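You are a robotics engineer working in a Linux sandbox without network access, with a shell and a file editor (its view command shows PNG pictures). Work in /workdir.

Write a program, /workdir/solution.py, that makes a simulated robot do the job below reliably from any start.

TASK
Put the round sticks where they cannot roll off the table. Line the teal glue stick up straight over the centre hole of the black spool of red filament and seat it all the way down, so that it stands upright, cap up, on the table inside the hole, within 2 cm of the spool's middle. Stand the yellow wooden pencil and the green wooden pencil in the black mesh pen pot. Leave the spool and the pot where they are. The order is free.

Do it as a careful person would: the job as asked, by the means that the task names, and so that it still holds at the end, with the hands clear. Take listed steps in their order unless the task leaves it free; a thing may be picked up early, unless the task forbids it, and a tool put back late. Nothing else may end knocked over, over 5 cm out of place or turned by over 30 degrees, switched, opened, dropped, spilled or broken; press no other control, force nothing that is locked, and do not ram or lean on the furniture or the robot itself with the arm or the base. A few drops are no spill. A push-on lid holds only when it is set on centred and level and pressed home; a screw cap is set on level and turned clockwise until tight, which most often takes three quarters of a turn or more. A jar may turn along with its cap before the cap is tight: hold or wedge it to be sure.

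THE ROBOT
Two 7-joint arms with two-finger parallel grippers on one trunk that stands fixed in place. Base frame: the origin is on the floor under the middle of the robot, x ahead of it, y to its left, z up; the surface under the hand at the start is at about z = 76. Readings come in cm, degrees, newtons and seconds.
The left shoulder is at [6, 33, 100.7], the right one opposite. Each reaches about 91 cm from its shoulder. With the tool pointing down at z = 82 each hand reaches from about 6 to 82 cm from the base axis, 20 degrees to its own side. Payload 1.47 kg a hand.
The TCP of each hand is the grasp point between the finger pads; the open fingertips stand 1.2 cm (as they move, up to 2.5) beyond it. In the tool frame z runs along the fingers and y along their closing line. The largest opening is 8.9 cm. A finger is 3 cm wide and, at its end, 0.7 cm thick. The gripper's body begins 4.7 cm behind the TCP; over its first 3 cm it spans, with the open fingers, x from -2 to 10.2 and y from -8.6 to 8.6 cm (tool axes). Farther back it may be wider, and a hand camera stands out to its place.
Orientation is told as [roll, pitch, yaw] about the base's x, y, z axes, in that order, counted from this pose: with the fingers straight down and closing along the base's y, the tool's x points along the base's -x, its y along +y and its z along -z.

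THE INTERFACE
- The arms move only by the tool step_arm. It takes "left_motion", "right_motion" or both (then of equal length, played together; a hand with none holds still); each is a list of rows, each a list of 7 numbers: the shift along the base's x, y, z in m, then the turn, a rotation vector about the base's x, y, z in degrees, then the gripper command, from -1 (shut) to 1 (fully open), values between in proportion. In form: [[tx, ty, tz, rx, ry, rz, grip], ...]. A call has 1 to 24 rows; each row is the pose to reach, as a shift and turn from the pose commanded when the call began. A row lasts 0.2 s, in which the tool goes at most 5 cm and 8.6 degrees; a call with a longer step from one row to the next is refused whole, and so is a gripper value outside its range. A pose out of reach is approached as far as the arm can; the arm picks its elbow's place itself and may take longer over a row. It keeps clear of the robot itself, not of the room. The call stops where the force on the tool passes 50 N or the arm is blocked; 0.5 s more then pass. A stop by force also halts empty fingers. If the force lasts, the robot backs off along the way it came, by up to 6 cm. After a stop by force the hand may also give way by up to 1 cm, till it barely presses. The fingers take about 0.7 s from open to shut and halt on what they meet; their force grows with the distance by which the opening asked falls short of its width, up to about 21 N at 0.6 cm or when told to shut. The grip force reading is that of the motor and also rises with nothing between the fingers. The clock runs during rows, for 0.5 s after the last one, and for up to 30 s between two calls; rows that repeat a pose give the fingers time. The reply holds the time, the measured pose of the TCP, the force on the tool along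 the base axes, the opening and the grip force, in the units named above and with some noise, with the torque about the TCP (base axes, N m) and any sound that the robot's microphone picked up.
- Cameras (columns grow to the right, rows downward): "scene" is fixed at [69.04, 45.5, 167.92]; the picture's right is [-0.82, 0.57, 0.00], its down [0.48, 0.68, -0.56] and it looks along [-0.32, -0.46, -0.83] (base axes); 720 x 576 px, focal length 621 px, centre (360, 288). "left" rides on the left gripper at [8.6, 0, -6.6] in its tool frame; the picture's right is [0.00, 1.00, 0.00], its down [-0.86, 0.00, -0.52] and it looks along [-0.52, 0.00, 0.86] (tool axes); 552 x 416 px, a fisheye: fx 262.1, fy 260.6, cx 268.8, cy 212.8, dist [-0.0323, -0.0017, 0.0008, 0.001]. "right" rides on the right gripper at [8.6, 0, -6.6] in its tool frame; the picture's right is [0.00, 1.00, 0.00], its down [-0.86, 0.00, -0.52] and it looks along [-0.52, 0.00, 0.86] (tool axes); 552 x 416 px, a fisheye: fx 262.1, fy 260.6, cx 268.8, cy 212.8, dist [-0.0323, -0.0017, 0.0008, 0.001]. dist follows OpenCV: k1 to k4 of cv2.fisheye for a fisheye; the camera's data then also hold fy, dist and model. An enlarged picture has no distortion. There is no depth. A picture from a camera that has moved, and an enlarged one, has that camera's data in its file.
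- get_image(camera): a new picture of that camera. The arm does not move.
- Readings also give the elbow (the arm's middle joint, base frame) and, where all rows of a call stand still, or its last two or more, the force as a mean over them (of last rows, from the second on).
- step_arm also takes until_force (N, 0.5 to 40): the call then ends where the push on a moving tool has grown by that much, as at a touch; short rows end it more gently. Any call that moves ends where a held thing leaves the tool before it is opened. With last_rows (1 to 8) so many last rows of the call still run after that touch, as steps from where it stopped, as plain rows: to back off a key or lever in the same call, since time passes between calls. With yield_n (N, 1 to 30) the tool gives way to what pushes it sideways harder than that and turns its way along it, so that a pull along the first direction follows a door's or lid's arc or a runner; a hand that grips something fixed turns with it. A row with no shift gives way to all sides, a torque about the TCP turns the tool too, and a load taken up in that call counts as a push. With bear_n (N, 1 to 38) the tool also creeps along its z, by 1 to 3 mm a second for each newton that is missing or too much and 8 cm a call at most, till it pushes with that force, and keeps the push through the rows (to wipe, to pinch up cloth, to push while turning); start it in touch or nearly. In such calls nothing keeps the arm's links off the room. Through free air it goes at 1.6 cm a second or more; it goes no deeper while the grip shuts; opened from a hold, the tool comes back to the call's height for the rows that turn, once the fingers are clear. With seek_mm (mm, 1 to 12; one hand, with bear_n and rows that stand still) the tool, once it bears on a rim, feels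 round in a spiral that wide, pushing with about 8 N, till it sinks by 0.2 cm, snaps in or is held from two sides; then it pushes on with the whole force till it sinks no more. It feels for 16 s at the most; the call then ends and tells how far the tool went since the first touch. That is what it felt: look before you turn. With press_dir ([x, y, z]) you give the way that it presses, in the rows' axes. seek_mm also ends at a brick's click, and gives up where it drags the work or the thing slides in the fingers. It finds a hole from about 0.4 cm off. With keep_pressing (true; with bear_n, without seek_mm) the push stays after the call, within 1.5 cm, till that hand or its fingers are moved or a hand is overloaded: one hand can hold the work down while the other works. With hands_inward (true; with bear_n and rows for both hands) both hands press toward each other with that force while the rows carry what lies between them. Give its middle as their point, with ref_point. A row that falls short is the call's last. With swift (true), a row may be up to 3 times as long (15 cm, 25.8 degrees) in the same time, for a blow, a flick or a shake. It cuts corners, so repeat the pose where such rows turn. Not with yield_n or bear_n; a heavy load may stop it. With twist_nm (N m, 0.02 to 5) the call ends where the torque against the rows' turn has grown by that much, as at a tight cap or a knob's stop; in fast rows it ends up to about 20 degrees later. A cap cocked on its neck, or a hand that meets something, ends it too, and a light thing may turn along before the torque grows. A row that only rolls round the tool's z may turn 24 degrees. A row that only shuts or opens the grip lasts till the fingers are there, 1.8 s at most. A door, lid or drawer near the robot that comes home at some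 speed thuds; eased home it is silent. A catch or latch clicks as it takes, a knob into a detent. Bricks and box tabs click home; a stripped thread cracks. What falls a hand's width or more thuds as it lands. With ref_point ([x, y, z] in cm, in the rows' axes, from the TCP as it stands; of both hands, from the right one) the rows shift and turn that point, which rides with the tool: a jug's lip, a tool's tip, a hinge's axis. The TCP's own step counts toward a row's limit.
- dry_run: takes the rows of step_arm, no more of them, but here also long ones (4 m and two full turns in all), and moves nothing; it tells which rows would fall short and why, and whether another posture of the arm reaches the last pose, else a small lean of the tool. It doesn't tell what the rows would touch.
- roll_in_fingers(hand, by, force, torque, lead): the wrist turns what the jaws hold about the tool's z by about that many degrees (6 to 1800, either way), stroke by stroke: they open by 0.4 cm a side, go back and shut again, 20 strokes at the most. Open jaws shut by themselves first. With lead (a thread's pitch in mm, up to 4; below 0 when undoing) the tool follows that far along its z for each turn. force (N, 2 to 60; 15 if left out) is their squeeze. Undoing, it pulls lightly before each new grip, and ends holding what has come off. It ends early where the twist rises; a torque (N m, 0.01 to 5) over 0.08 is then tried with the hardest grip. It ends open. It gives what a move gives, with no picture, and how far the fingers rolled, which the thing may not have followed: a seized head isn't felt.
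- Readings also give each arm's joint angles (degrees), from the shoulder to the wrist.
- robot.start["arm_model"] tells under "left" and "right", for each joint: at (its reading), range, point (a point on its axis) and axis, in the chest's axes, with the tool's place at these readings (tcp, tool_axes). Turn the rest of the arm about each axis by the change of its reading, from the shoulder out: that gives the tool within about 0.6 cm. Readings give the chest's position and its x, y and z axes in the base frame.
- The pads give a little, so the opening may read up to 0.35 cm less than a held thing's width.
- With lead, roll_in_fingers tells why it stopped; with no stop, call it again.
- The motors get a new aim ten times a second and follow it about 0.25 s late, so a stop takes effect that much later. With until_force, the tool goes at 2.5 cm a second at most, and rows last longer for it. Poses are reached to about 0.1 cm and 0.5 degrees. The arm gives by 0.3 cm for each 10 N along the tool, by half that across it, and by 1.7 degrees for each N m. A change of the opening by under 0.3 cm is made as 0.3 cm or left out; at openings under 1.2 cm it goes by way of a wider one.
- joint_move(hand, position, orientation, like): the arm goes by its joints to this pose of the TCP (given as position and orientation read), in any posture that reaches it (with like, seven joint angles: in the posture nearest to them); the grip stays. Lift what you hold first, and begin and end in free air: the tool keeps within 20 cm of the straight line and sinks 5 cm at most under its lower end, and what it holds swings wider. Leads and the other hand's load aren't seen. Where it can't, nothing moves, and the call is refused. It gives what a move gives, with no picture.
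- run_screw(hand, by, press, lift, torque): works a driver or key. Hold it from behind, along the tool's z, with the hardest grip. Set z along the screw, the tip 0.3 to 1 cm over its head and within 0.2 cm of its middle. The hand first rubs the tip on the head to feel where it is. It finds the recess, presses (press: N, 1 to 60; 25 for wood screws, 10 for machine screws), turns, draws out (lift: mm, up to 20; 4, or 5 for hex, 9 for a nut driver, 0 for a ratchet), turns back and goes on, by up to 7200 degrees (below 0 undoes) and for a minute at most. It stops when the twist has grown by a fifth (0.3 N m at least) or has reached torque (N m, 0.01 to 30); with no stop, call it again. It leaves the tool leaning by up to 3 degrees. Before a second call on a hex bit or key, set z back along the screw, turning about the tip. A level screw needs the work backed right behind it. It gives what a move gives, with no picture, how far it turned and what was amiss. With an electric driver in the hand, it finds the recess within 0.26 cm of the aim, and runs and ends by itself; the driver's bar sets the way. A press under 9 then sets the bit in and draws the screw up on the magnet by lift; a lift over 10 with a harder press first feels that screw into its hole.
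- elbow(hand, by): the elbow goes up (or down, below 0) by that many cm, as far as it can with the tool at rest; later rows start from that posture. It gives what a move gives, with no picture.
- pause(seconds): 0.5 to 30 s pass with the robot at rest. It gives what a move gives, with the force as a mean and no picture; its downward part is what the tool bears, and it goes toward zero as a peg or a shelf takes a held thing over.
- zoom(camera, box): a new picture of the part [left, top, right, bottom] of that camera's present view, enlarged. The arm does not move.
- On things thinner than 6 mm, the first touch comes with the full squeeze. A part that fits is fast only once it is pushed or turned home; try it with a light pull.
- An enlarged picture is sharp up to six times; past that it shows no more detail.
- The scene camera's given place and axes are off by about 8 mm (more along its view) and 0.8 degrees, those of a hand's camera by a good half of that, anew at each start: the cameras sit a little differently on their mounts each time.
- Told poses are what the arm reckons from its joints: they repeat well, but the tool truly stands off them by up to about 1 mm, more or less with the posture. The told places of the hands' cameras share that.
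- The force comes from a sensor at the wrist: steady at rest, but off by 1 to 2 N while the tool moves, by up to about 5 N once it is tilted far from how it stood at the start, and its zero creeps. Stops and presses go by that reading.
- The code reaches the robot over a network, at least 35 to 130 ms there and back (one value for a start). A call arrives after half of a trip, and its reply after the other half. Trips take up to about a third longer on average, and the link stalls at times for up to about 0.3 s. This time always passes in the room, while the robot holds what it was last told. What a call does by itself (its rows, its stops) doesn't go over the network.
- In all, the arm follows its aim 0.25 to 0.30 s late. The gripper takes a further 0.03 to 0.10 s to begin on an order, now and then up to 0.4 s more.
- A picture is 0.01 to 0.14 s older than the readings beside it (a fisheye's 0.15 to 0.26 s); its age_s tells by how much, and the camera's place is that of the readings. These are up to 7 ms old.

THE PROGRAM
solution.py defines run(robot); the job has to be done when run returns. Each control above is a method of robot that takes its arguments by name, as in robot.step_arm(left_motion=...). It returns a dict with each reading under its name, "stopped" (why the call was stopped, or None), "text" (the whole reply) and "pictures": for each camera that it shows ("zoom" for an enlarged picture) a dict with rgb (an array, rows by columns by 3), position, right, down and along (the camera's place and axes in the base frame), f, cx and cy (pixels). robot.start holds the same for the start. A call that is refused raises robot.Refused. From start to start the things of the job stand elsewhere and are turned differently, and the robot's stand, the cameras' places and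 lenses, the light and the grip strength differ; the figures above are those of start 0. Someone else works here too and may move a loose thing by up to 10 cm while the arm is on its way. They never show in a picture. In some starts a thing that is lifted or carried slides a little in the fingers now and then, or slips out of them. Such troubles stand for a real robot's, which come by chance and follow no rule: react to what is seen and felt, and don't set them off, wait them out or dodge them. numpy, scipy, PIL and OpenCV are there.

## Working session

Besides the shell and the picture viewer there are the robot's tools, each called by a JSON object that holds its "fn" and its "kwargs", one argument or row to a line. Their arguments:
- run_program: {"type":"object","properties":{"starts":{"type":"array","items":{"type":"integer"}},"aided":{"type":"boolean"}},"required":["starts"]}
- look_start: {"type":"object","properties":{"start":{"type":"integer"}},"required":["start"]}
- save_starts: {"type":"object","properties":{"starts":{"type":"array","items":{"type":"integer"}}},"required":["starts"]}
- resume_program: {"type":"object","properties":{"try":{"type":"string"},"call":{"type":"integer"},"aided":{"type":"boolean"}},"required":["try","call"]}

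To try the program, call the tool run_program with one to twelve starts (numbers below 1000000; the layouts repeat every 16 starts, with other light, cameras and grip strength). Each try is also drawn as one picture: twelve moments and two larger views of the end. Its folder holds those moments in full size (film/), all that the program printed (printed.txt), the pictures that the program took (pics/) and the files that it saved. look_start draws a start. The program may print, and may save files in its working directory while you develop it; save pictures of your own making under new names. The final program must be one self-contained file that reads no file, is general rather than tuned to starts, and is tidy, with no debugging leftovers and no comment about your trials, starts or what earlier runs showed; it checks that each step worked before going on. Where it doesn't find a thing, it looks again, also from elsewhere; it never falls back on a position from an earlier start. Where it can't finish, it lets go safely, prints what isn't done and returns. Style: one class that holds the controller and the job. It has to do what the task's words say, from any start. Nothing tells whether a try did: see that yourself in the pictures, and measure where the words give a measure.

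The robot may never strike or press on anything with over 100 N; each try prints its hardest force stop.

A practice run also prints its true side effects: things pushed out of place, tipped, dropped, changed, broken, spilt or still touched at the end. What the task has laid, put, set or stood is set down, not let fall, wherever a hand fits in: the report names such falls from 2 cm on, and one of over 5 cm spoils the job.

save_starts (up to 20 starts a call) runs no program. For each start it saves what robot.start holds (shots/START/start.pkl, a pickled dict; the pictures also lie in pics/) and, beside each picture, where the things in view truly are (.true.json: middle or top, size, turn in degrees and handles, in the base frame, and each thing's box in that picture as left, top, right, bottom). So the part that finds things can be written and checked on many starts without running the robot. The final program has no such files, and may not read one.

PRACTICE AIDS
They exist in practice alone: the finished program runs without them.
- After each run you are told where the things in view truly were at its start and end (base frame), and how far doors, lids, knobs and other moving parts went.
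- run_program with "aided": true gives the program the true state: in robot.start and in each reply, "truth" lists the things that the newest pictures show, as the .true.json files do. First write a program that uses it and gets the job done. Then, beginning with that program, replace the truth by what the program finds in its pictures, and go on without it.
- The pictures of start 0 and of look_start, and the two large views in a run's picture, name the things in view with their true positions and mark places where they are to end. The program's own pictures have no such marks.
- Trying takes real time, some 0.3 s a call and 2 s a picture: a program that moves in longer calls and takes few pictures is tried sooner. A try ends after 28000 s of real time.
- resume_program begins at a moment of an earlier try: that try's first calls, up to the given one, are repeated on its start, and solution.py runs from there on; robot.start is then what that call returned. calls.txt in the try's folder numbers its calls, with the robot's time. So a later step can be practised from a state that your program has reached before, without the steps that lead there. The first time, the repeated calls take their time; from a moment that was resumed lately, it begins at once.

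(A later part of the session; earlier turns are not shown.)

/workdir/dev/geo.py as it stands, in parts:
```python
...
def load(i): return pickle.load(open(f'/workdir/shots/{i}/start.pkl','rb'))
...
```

```bash
cd /workdir; cat runs/004_start0/printed.txt | cut -c1-260 | head -90; cat runs/004_start0/calls.txt | head -20; python3 -c "
import pickle
s=pickle.load(open('shots/0/start.pkl','rb'))
print(s.keys()); print(s['arm_model']); print(s['text'][:1500])
"; nproc; free -g
```

```text
park      t 2.5 [33.99, -34.08, 109.97] [25.0, -0.2, -29.7] F [-0.1, 0.7, -0.5] gap 8.89 gf 0.2 [46, -67, -36, 137, -18, 82, -128] elb 116  
hover     t 5.2 [39.56, 13.19, 93.95] [0.0, 0.0, 29.5] F [-0.2, 0.1, -0.3] gap 8.89 gf 0.0 [55, -15, -23, 136, -7, 58, -114] elb 130  
down      t 7.1 [39.6, 13.26, 83.92] [0.0, 0.0, 29.5] F [-0.2, 0.2, 0.1] gap 8.89 gf 0.0 [55, -3, -24, 144, -2, 39, -118] elb 130  
          in tool [ 0.03 -0.05  3.12] [39.6, 13.2, 80.8] 163.0 0 [76.0, 85.7]
shut      t 8.6 [39.6, 13.25, 83.91] [0.0, 0.0, 29.5] F [0.0, 0.1, 0.1] gap 2.5 gf 20.7 [55, -3, -24, 144, -2, 39, -118] elb 130  
          in tool [ 0.02 -0.04  3.01] [39.6, 13.2, 80.9] 163.0 0 [76.0, 85.7]
lifted    t 10.2 [39.61, 13.22, 96.07] [0.1, 0.0, 29.5] F [-0.3, -0.4, -0.4] gap 2.5 gf 20.7 [56, -16, -24, 133, -7, 62, -114] elb 130  
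          in tool [ 0.02 -0.02  3.07] [39.6, 13.2, 93.0] 163.0 0 [88.2, 97.9]
over      t 12.7 [56.48, 7.55, 95.94] [-0.2, -0.1, 29.5] F [-0.4, 0.1, -0.3] gap 2.5 gf 21.2 [49, 20, -27, 94, 10, 68, -130] elb 126  
          in tool [0.1  0.01 3.04] [56.4, 7.5, 92.9] 163.0 0 [88.0, 97.8]
low       t 14.2 [56.56, 7.55, 90.57] [0.0, 0.0, 29.5] F [-0.2, 0.1, -0.4] gap 2.5 gf 20.8 [50, 24, -28, 99, 12, 60, -132] elb 126  
          in tool [ 0.08 -0.01  3.07] [56.5, 7.5, 87.5] 163.0 0 [82.6, 92.4]
seated    t 18.0 [56.45, 7.7, 83.92] [0.0, 0.0, 29.5] F [-0.2, -0.3, 0.3] gap 2.5 gf 20.6 [48, 28, -24, 104, 15, 51, -134] elb 124 stopped in row 16 (left hand): the force on the tool changed by as much as was asked; the commanded pose now lies on the row's li
          in tool [0.04 0.02 3.02] [56.4, 7.7, 80.9] 163.0 0 [76.0, 85.7]
open      t 19.1 [56.47, 7.68, 83.9] [0.0, 0.0, 29.5] F [-0.2, 0.1, 0.1] gap 6.04 gf 0.1 [48, 28, -24, 103, 15, 51, -134] elb 124  
          in tool [0.05 0.05 3.1 ] [56.4, 7.7, 80.8] 163.0 0 [76.0, 85.7]
up        t 20.9 [56.51, 7.56, 98.04] [0.0, 0.0, 29.5] F [-0.2, -0.2, 0.2] gap 6.04 gf 0.0 [47, 20, -25, 91, 8, 71, -129] elb 127  
          in tool [ 0.03  0.18 17.24] [56.4, 7.7, 80.8] 163.0 0 [76.0, 85.7]
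pick w 179 clear 13.4
hover     t 30.0 [52.91, 28.42, 96.03] [0.0, -0.2, 173.9] F [0.1, -0.2, -0.1] gap 8.85 gf 0.0 [48, 1, -43, 117, 1, 62, -1] elb 130  
low       t 33.7 [52.8, 28.51, 80.47] [0.1, -0.1, 173.9] F [0.7, -0.3, 0.0] gap 3.04 gf 0.0 [46, 20, -41, 127, 21, 40, -16] elb 127  
          in tool [-4.72  0.01  4.08] [48.1, 29.0, 76.4] -6.0 0 [76.0, 76.8]
touch     t 36.2 [52.87, 28.49, 78.48] [0.1, 0.0, 173.9] F [-0.3, -0.2, 0.6] gap 3.04 gf 0.3 [44, 22, -39, 127, 24, 37, -18] elb 126 stopped in row 9 (left hand): the force on the tool changed by as much as was asked; the commanded pose now lies on the row's l
          in tool [-4.8  -0.    2.08] [48.1, 29.0, 76.4] -6.0 0 [76.0, 76.8]
eased     t 37.0 [52.87, 28.48, 78.48] [0.1, 0.0, 173.9] F [-0.1, 0.1, 0.2] gap 3.04 gf 0.5 [44, 22, -39, 127, 24, 37, -18] elb 126  
shut      t 38.3 [52.86, 28.47, 78.51] [0.1, 0.0, 173.9] F [-0.4, 0.0, 0.2] gap 0.7 gf 20.7 [44, 22, -39, 127, 24, 37, -18] elb 126  
          in tool [-4.79 -0.02  2.11] [48.1, 29.0, 76.4] -6.0 3 [76.0, 76.8]
lifted    t 39.7 [52.89, 28.54, 90.92] [0.0, 0.2, 173.9] F [0.0, 0.3, -0.5] gap 0.0 gf 15.4 [51, 6, -46, 122, 5, 54, -4] elb 130 stopped in row 5 (left hand): the held thing left the tool; the commanded pose is now the measured one 
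          in tool [-4.23  0.29 14.51] [48.7, 28.7, 76.4] -8.0 36 [75.8, 76.9]
dry 180 every row is in reach
standoff  t 45.2 [54.45, -20.11, 102.87] [0.2, 72.1, 132.7] F [-0.1, 0.7, 0.4] gap 0.0 gf 15.5 [71, 31, -33, 111, -19, -34, 30] elb 124  
          in tool [-20.66  13.44  22.19] [54.5, -40.1, 76.4] -42.0 0 [76.0, 76.8]
over      t 47.3 [60.57, -26.72, 102.83] [0.3, 72.1, 132.8] F [-0.1, 0.0, 0.4] gap 0.0 gf 15.0 [57, 44, -21, 84, -26, -22, 36] elb 118  
          in tool [-23.4   13.47  13.61] [54.5, -40.1, 76.4] -42.0 0 [76.0, 76.8]
in        t 49.3 [58.07, -23.99, 91.37] [-1.2, 71.8, 131.2] F [0.1, 0.5, 0.4] gap 0.0 gf 15.7 [65, 53, -28, 95, -12, -39, 30] elb 115  
          in tool [-11.17  13.59  13.68] [54.5, -40.1, 76.4] -42.0 0 [76.0, 76.8]
floor     t 51.8 [57.49, -23.51, 89.05] [0.5, 72.0, 132.8] F [-0.6, 0.9, 0.3] gap 0.0 gf 15.3 [65, 56, -28, 96, -10, -42, 29] elb 113  
          in tool [-8.9  13.35 13.67] [54.5, -40.1, 76.4] -42.0 0 [76.0, 76.8]
open      t 53.0 [57.49, -23.51, 89.05] [0.5, 72.0, 132.8] F [-0.5, 0.9, 0.1] gap 2.5 gf 0.0 [65, 56, -28, 96, -10, -42, 29] elb 113  
          in tool [-8.9  13.35 13.67] [54.5, -40.1, 76.4] -42.0 0 [76.0, 76.8]
back      t 55.1 [53.67, -19.29, 100.9] [0.5, 71.9, 132.8] F [-0.4, 0.4, 0.4] gap 2.5 gf 0.1 [71, 32, -32, 115, -16, -37, 27] elb 123  
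          in tool [-18.37  13.33  22.78] [54.5, -40.1, 76.4] -42.0 0 [76.0, 76.8]
park      t 63.4 [34.07, 34.01, 110.03] [-25.0, 0.4, 30.3] F [0.1, 0.3, 0.0] gap 8.89 gf 0.0 [33, -22, -41, 113, -171, -75, 22] elb 129  
pick w 211 clear 16.1
hover     t 73.1 [58.06, -43.3, 96.04] [0.1, 0.3, 138.1] F [-0.6, -0.4, -0.1] gap 8.89 gf 0.1 [11, 13, -24, 104, 6, 65, 27] elb 128  
low       t 76.8 [58.08, -43.23, 80.44] [-0.2, -0.1, 138.1] F [0.0, 0.1, 0.0] gap 2.96 gf 0.0 [10, 26, -22, 113, 14, 43, 21] elb 125  
          in tool [-4.75  0.08  4.05] [54.5, -40.1, 76.4] -42.0 0 [76.0, 76.8]
touch     t 79.3 [58.09, -43.34, 78.5] [-0.1, -0.1, 138.1] F [-0.3, 0.2, 0.1] gap 2.96 gf 0.8 [9, 28, -22, 114, 16, 41, 20] elb 124 stopped in row 9 (right hand): the force on the tool changed by as much as was asked; the commanded pose now lies on the row's l
          in tool [-4.83 -0.01  2.11] [54.5, -40.1, 76.4] -42.0 0 [76.0, 76.8]
eased     t 80.1 [58.09, -43.34, 78.51] [-0.2, -0.1, 138.1] F [-0.6, -0.1, -0.1] gap 2.96 gf 0.0 [9, 28, -22, 114, 16, 41, 20] elb 124  
shut      t 81.4 [58.11, -43.35, 78.61] [0.0, 0.0, 138.1] F [0.7, 0.4, 1.7] gap 0.7 gf 20.6 [9, 28, -22, 114, 16, 41, 20] elb 124  
          in tool [-4.86 -0.01  2.21] [54.5, -40.1, 76.4] -42.0 8 [76.0, 76.8]
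lifted    t 83.2 [58.0, -43.3, 91.95] [0.0, -0.1, 138.0] F [-0.1, -0.4, 0.0] gap 0.66 gf 20.5 [12, 15, -25, 107, 8, 59, 26] elb 128  
          in tool [-4.81 -0.11  2.26] [54.5, -40.0, 89.7] -42.0 9 [89.3, 90.2]
dry 180 every row is in reach
standoff  t 88.8 [51.78, -22.42, 103.1] [0.0, 75.3, -169.2] F [-0.5, 0.6, -2.7] gap 0.66 gf 20.5 [39, -28, -27, 150, -162, 22, 152] elb 129  
          in tool [-4.79 -0.04  2.23] [52.7, -22.2, 97.9] 11.0 75 [89.5, 106.3]
over      t 90.7 [60.63, -20.74, 103.13] [0.2, 75.2, -169.1] F [-0.5, 1.2, -3.2] gap 0.66 gf 21.0 [70, -13, -57, 133, -165, 23, 156] elb 130  
          in tool [-4.83 -0.08  2.21] [61.5, -20.5, 97.9] 11.0 76 [89.5, 106.4]
in        t 92.8 [57.46, -21.31, 91.47] [-1.2, 74.8, -170.4] F [-0.6, 1.5, -3.1] gap 0.66 gf 21.0 [105, -24, -94, 147, -172, 44, 151] elb 127  
          in tool [-4.74 -0.    2.28] [58.4, -21.1, 86.3] 10.0 75 [77.9, 94.7]
floor     t 95.1 [57.16, -21.44, 89.97] [-1.1, 74.8, -170.3] F [-0.7, 1.3, -2.9] gap 0.66 gf 20.5 [107, -29, -98, 148, -173, 48, 147] elb 126 stopped in row 8 (right hand): the force on the tool changed by as much as was asked; the commanded pose now lies on t
          in tool [-4.76 -0.05  2.19] [58.0, -21.2, 84.8] 10.0 75 [76.4, 93.2]
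open      t 96.1 [57.16, -21.44, 89.96] [0.3, 75.1, -169.0] F [-0.5, 1.2, -3.5] gap 2.5 gf 0.1 [108, -29, -98, 148, -173, 48, 147] elb 126  
          in tool [-5.92  2.97  2.51] [58.6, -24.2, 83.6] -23.0 87 [76.3, 90.9]
back      t 98.2 [51.48, -22.52, 101.52] [0.4, 74.8, -168.8] F [-0.9, 1.2, -2.5] gap 2.5 gf 0.1 [64, -41, -54, 155, -152, 32, 126] elb 125  
          in tool [-15.55   2.95  11.14] [58.6, -24.2, 83.6] -23.0 87 [76.3, 90.9]
park      t 107.9 [33.99, -33.98, 110.0] [24.8, 0.0, -29.9] F [0.1, 0.8, -0.8] gap 8.89 gf 0.0 [30, -21, -39, 113, -170, -75, 20] elb 130  
[{'name': 'glue stick', 'centre': [56.4, 7.7, 80.8], 'size': [2.5, 2.4, 9.7], 'yaw': 163.0, 'tilt': 0, 'foot_top_z': [76.0, 85.7]}, {'name': 'pencil', 'centre': [48.7, 28.7, 76.4], 'size': [17.2, 0.8, 0.8], 'yaw': -8.0, 'tilt': 36, 'foot_top_z': [75.8, 76.9]},
1 2.5 s step_arm
2 2.6 s get_image
3 2.7 s get_image
4 5.2 s step_arm
5 5.3 s get_image
6 5.4 s get_image
7 5.5 s get_image
8 5.6 s get_image
9 7.1 s step_arm
10 8.6 s step_arm
11 10.2 s step_arm
12 10.3 s get_image
13 10.4 s get_image
14 10.6 s get_image
15 10.7 s get_image
16 12.7 s step_arm
17 12.8 s get_image
18 13.0 s get_image
19 13.1 s get_image
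20 13.2 s get_image
dict_keys(['stopped', 'text', 'time_s', 'left_position', 'left_orientation', 'left_force', 'left_moment', 'left_finger_gap', 'left_gripper_force', 'left_joint angles', 'left_elbow', 'right_position', 'right_orientation', 'right_force', 'right_moment', 'right_finger_gap', 'right_gripper_force', 'right_joint angles', 'right_elbow', 'chest position', 'chest axes', 'pictures', 'arm_model'])
{'left': {'at': [62.48, -21.44, -22.54, 102.51, -8.11, 97.38, -139.69], 'range': [[-175.0, 175.0], [-116.0, 118.0], [-175.0, 175.0], [-3.0, 181.0], [-175.0, 175.0], [-95.0, 178.0], [-175.0, 175.0]], 'point': [[6.0, 33.0, 0.0], [6.0, 33.0, 0.0], [1.05, 42.5, 27.27], [4.92, 39.43, 29.04], [30.78, 18.92, 41.04], [30.78, 18.92, 41.04], [36.57, 14.01, 31.34]], 'axis': [[0.0, 0.0, -1.0], [0.8868, 0.4621, 0.0], [0.1689, -0.3242, -0.9308], [0.6542, 0.7432, -0.1401], [-0.7563, 0.6416, -0.1281], [0.647, 0.7625, -0.0002], [0.0004, 0.0, 1.0]], 'slides': [False, False, False, False, False, False, False], 'tcp': [36.57, 14.01, 16.36], 'tool_axes': [[-1.0, 0.0001, 0.0004], [0.0001, 1.0, 0.0], [-0.0004, 0.0, -1.0]]}, 'right': {'at': [70.09, -27.51, -27.57, 104.42, -12.51, 100.13, -136.94], 'range': [[-175.0, 175.0], [-116.0, 118.0], [-175.0, 175.0], [-3.0, 181.0], [-175.0, 175.0], [-95.0, 178.0], [-175.0, 175.0]], 'point': [[6.0, -33.0, 0.0], [6.0, -33.0, 0.0], [1.39, -45.73, 25.99], [5.08, -42.67, 28.14], [29.91, -21.81, 41.6], [29.91, -21.81, 41.6], [35.47, -16.63, 31.9]], 'axis': [[0.0, 0.0, 1.0], [-0.9403, 0.3405, 0.0], [-0.1573, -0.4344, 0.8869], [-0.6937, 0.6878, 0.2138], [0.7199, 0.6715, 0.1757], [-0.6822, 0.7312, 0.0005], [-0.0005, 0.0003, -1.0]], 'slides': [False, False, False, False, False, False, False], 'tcp': [35.46, -16.62, 16.92], 'tool_axes': [[-1.0, 0.0008, 0.0005], [0.0008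, 1.0, 0.0003], [-0.0005, 0.0003, -1.0]]}}
time_s: 0.0
left_position: [36.58, 14.01, 117.05]
left_orientation: [0.0, 0.0, 0.0]
left_force: [0.0, 0.0, 0.0]
left_moment: [0.0, 0.0, 0.0]
left_finger_gap: 8.89
left_gripper_force: 0.1
left_joint angles: [62.5, -21.4, -22.5, 102.5, -8.1, 97.4, -139.7]
left_elbow: [4.9, 39.39, 129.7]
right_position: [35.46, -16.6, 117.63]
right_orientation: [0.0, 0.0, -0.1]
right_force: [0.0, 0.0, 0.0]
right_moment: [0.0, 0.0, 0.0]
right_finger_gap: 8.89
right_gripper_force: 0.0
right_joint angles: [70.1, -27.5, -27.6, 104.4, -12.5, 100.1, -136.9]
right_elbow: [5.11, -42.69, 128.79]
chest position: [0.0, -0.01, 100.69]
chest axes: [[1.0, -0.0002, 0.0], [0.0002, 1.0, 0.0], [0.0, 0.0, 1.0]]
2
               total        used        free      shared  buff/cache   available
Mem:               3           0           3           0           0           3
Swap:              0           0           0
```

View /workdir/start0/pics/000_scene.png

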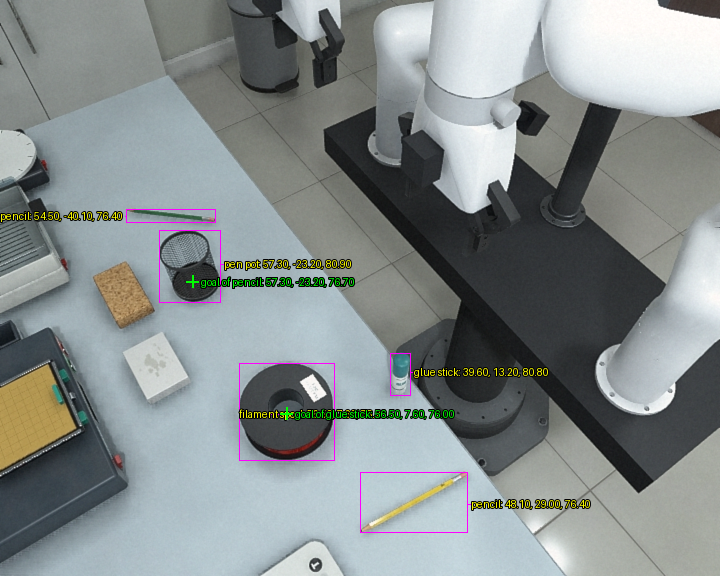

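```bash
cd /workdir; cat runs/005_start1/printed.txt | cut -c1-330 | head -40; tail -25 solution.py | cut -c1-220; ls runs/004_start1 runs/004_start1/pics | head -30; grep -h "^park" runs/004*/printed.txt | cut -c1-140
```

```text
['time_s: 89.0', 'right_position: [32.42, -10.64, 102.94]', 'right_orientation: [-0.5, 70.9, -142.5]', 'right_force: [0.2, 0.3, -0.1]', 'right_moment: [-0.01, 0.0, -0.04]', 'right_finger_gap: 0.72', 'right_gripper_force: 21.1', 'right_joint angles: [-15.7, -57.9, 23.4, 180.9, -64.5, -50.0, 62.8]', 'right_elbow: [-14.91, -25.0, 1
None
right hand would fall short: row 1 (row 1: the arm would meet the robot's body; short by 9.2 cm and 0.0 degrees; another posture of the arm reaches the last pose)
['time_s: 90.0', 'right_position: [36.01, -7.47, 108.06]', 'right_orientation: [-0.5, 70.9, -142.5]', 'right_force: [0.2, 0.3, -0.2]', 'right_moment: [0.0, 0.01, -0.03]', 'right_finger_gap: 0.72', 'right_gripper_force: 20.7', 'right_joint angles: [-14.9, -50.7, 25.2, 166.7, -68.0, -43.4, 70.6]', 'right_elbow: [-12.42, -25.8, 122
None
    def __init__(s,robot):
        s.r=robot; s.st=robot.start; s.grip={'left':1.,'right':1.}
    def pose(s,h): return np.array(s.st[h+'_position']), rot(s.st[h+'_orientation'])
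    def rows(s,h,p,R,step=4.0,ang=7.5,g=None):
        p0,Ra=s.pose(h); d=np.array(p)-p0; rv=np.degrees(Rot.from_matrix(R@Ra.T).as_rotvec())
        n=max(1,int(np.ceil(max(np.linalg.norm(d)/step,np.linalg.norm(rv)/ang))))
        return [list(d*k/n/100)+list(rv*k/n)+[s.grip[h]] for k in range(1,n+1)]
    def move(s,h,p,R=None,step=4.0,**kw):
        if R is None: R=s.pose(h)[1]
        for _ in range(4):
            rows=s.rows(h,p,R,step)
            s.st=s.r.step_arm(**{h+'_motion':[[float(x) for x in r] for r in rows[:24]]},**kw)
            if len(rows)<=24 or s.st['stopped']: break
        return s.st
    def setgrip(s,h,gap):
        s.grip[h]=float(np.clip(gap/8.89*2-1,-1,1))
        s.st=s.r.step_arm(**{h+'_motion':[[0,0,0,0,0,0,s.grip[h]]]})
    def show(s,h,tag=''):
        print(tag,'t',s.st['time_s'],s.st[h+'_position'],s.st[h+'_orientation'],'F',s.st[h+'_force'],'gap',s.st[h+'_finger_gap'],'gf',s.st[h+'_gripper_force'],s.st[h+'_joint angles'],'stop',s.st['stopped'],list(s.st.get(
def run(robot):
    b=B(robot); h='right'; b.grip[h]=-1
    b.st=robot.pause(seconds=0.5)
    b.move(h,[40,-4.5,103]); print([l for l in b.st['text'].split('\n') if not l.startswith(('left','chest'))]); print(b.st['stopped'])
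    print(robot.dry_run(right_motion=[[.07,.06,0,0,0,0,-1]])['text'])
    b.move(h,[36,-7.5,108]); print([l for l in b.st['text'].split('\n') if not l.startswith(('left','chest'))]); print(b.st['stopped'])
runs/004_start1:
calls.txt
film
film.png
pics
printed.txt
solution.py

runs/004_start1/pics:
000_left.json
000_left.png
000_right.json
000_right.png
000_scene.json
000_scene.png
002_scene.json
002_scene.png
003_scene.json
003_scene.png
005_right.json
005_right.png
006_left.json
006_left.png
007_scene.json
007_scene.png
008_scene.json
008_scene.png
012_right.json
012_right.png
013_left.json
park      t 2.5 [33.99, -34.08, 109.97] [25.0, -0.2, -29.7] F [-0.1, 0.7, -0.5] gap 8.89 gf 0.2 [46, -67, -36, 137, -18, 82, -128] elb 116  
park      t 63.4 [34.07, 34.01, 110.03] [-25.0, 0.4, 30.3] F [0.1, 0.3, 0.0] gap 8.89 gf 0.0 [33, -22, -41, 113, -171, -75, 22] elb 129  
park      t 107.9 [33.99, -33.98, 110.0] [24.8, 0.0, -29.9] F [0.1, 0.8, -0.8] gap 8.89 gf 0.0 [30, -21, -39, 113, -170, -75, 20] elb 130  
park      t 2.6 [34.0, -33.99, 109.94] [25.0, -0.1, -29.8] F [0.2, 0.3, -0.1] gap 8.89 gf 0.0 [24, -55, -28, 138, -2, 79, -146] elb 121  
park      t 62.6 [34.04, 33.92, 109.96] [-24.7, 0.1, 30.2] F [-0.3, -0.7, 0.1] gap 8.89 gf 0.1 [33, -22, -40, 113, -171, -74, 22] elb 129  
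park      t 2.9 [33.99, -34.0, 109.95] [25.0, 0.0, -30.0] F [-0.4, 0.3, 1.1] gap 8.88 gf 0.0 [18, -52, -24, 138, 2, 79, -150] elb 122  
park      t 62.1 [34.07, 34.01, 109.92] [-24.7, 0.0, 30.1] F [0.0, -0.2, -0.2] gap 8.88 gf 0.1 [25, -20, -36, 113, -168, -75, 18] elb 130  
park      t 108.6 [34.01, -33.99, 110.05] [24.8, 0.3, -30.3] F [-0.8, 0.0, 0.9] gap 8.88 gf 0.0 [-51, -16, 20, 115, -149, -83, -6] elb 130  
park      t 2.6 [33.94, -34.03, 109.95] [25.2, -0.1, -30.0] F [0.3, 0.1, 1.8] gap 8.88 gf 0.0 [25, -56, -28, 138, -2, 79, -145] elb 121  
park      t 62.3 [34.0, 33.95, 110.08] [-25.0, 0.1, 30.3] F [0.3, -0.9, 0.4] gap 8.88 gf 0.0 [45, -66, -36, 137, -18, 82, -128] elb 116  
park      t 102.5 [33.99, -34.06, 110.03] [24.9, -0.2, -30.1] F [0.1, 0.5, 1.6] gap 8.88 gf 0.1 [30, -22, -39, 113, -170, -74, 20] elb 129  
park      t 2.5 [33.94, -34.04, 109.98] [25.0, 0.1, -30.0] F [0.2, -0.1, -0.1] gap 8.88 gf 0.1 [34, -60, -32, 138, -9, 80, -138] elb 119  
park      t 62.5 [34.01, 33.95, 109.99] [-24.9, 0.2, 30.5] F [-0.5, 0.1, -0.2] gap 8.88 gf 0.0 [-26, -45, 2, 136, 26, 87, -175] elb 125  
park      t 103.5 [33.99, -34.0, 110.08] [24.9, 0.0, -30.2] F [-0.5, -0.1, -0.2] gap 8.88 gf 0.0 [44, -65, -35, 137, -17, 82, -129] elb 117 
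park      t 2.5 [33.97, -33.99, 110.0] [25.1, -0.1, -29.9] F [0.0, 0.3, -0.1] gap 8.88 gf 0.0 [51, -70, -37, 137, -22, 84, -123] elb 115  
park      t 54.7 [34.08, 33.98, 110.02] [-24.9, -0.1, 30.4] F [0.2, -0.1, -0.6] gap 8.88 gf 0.1 [39, -62, -34, 138, -13, 80, -133] elb 118  
park      t 97.9 [34.28, -33.75, 109.99] [24.8, 0.4, -32.0] F [-0.1, 0.2, -0.3] gap 8.88 gf 0.1 [150, 46, -175, 136, 28, 87, -175] elb 125  
```

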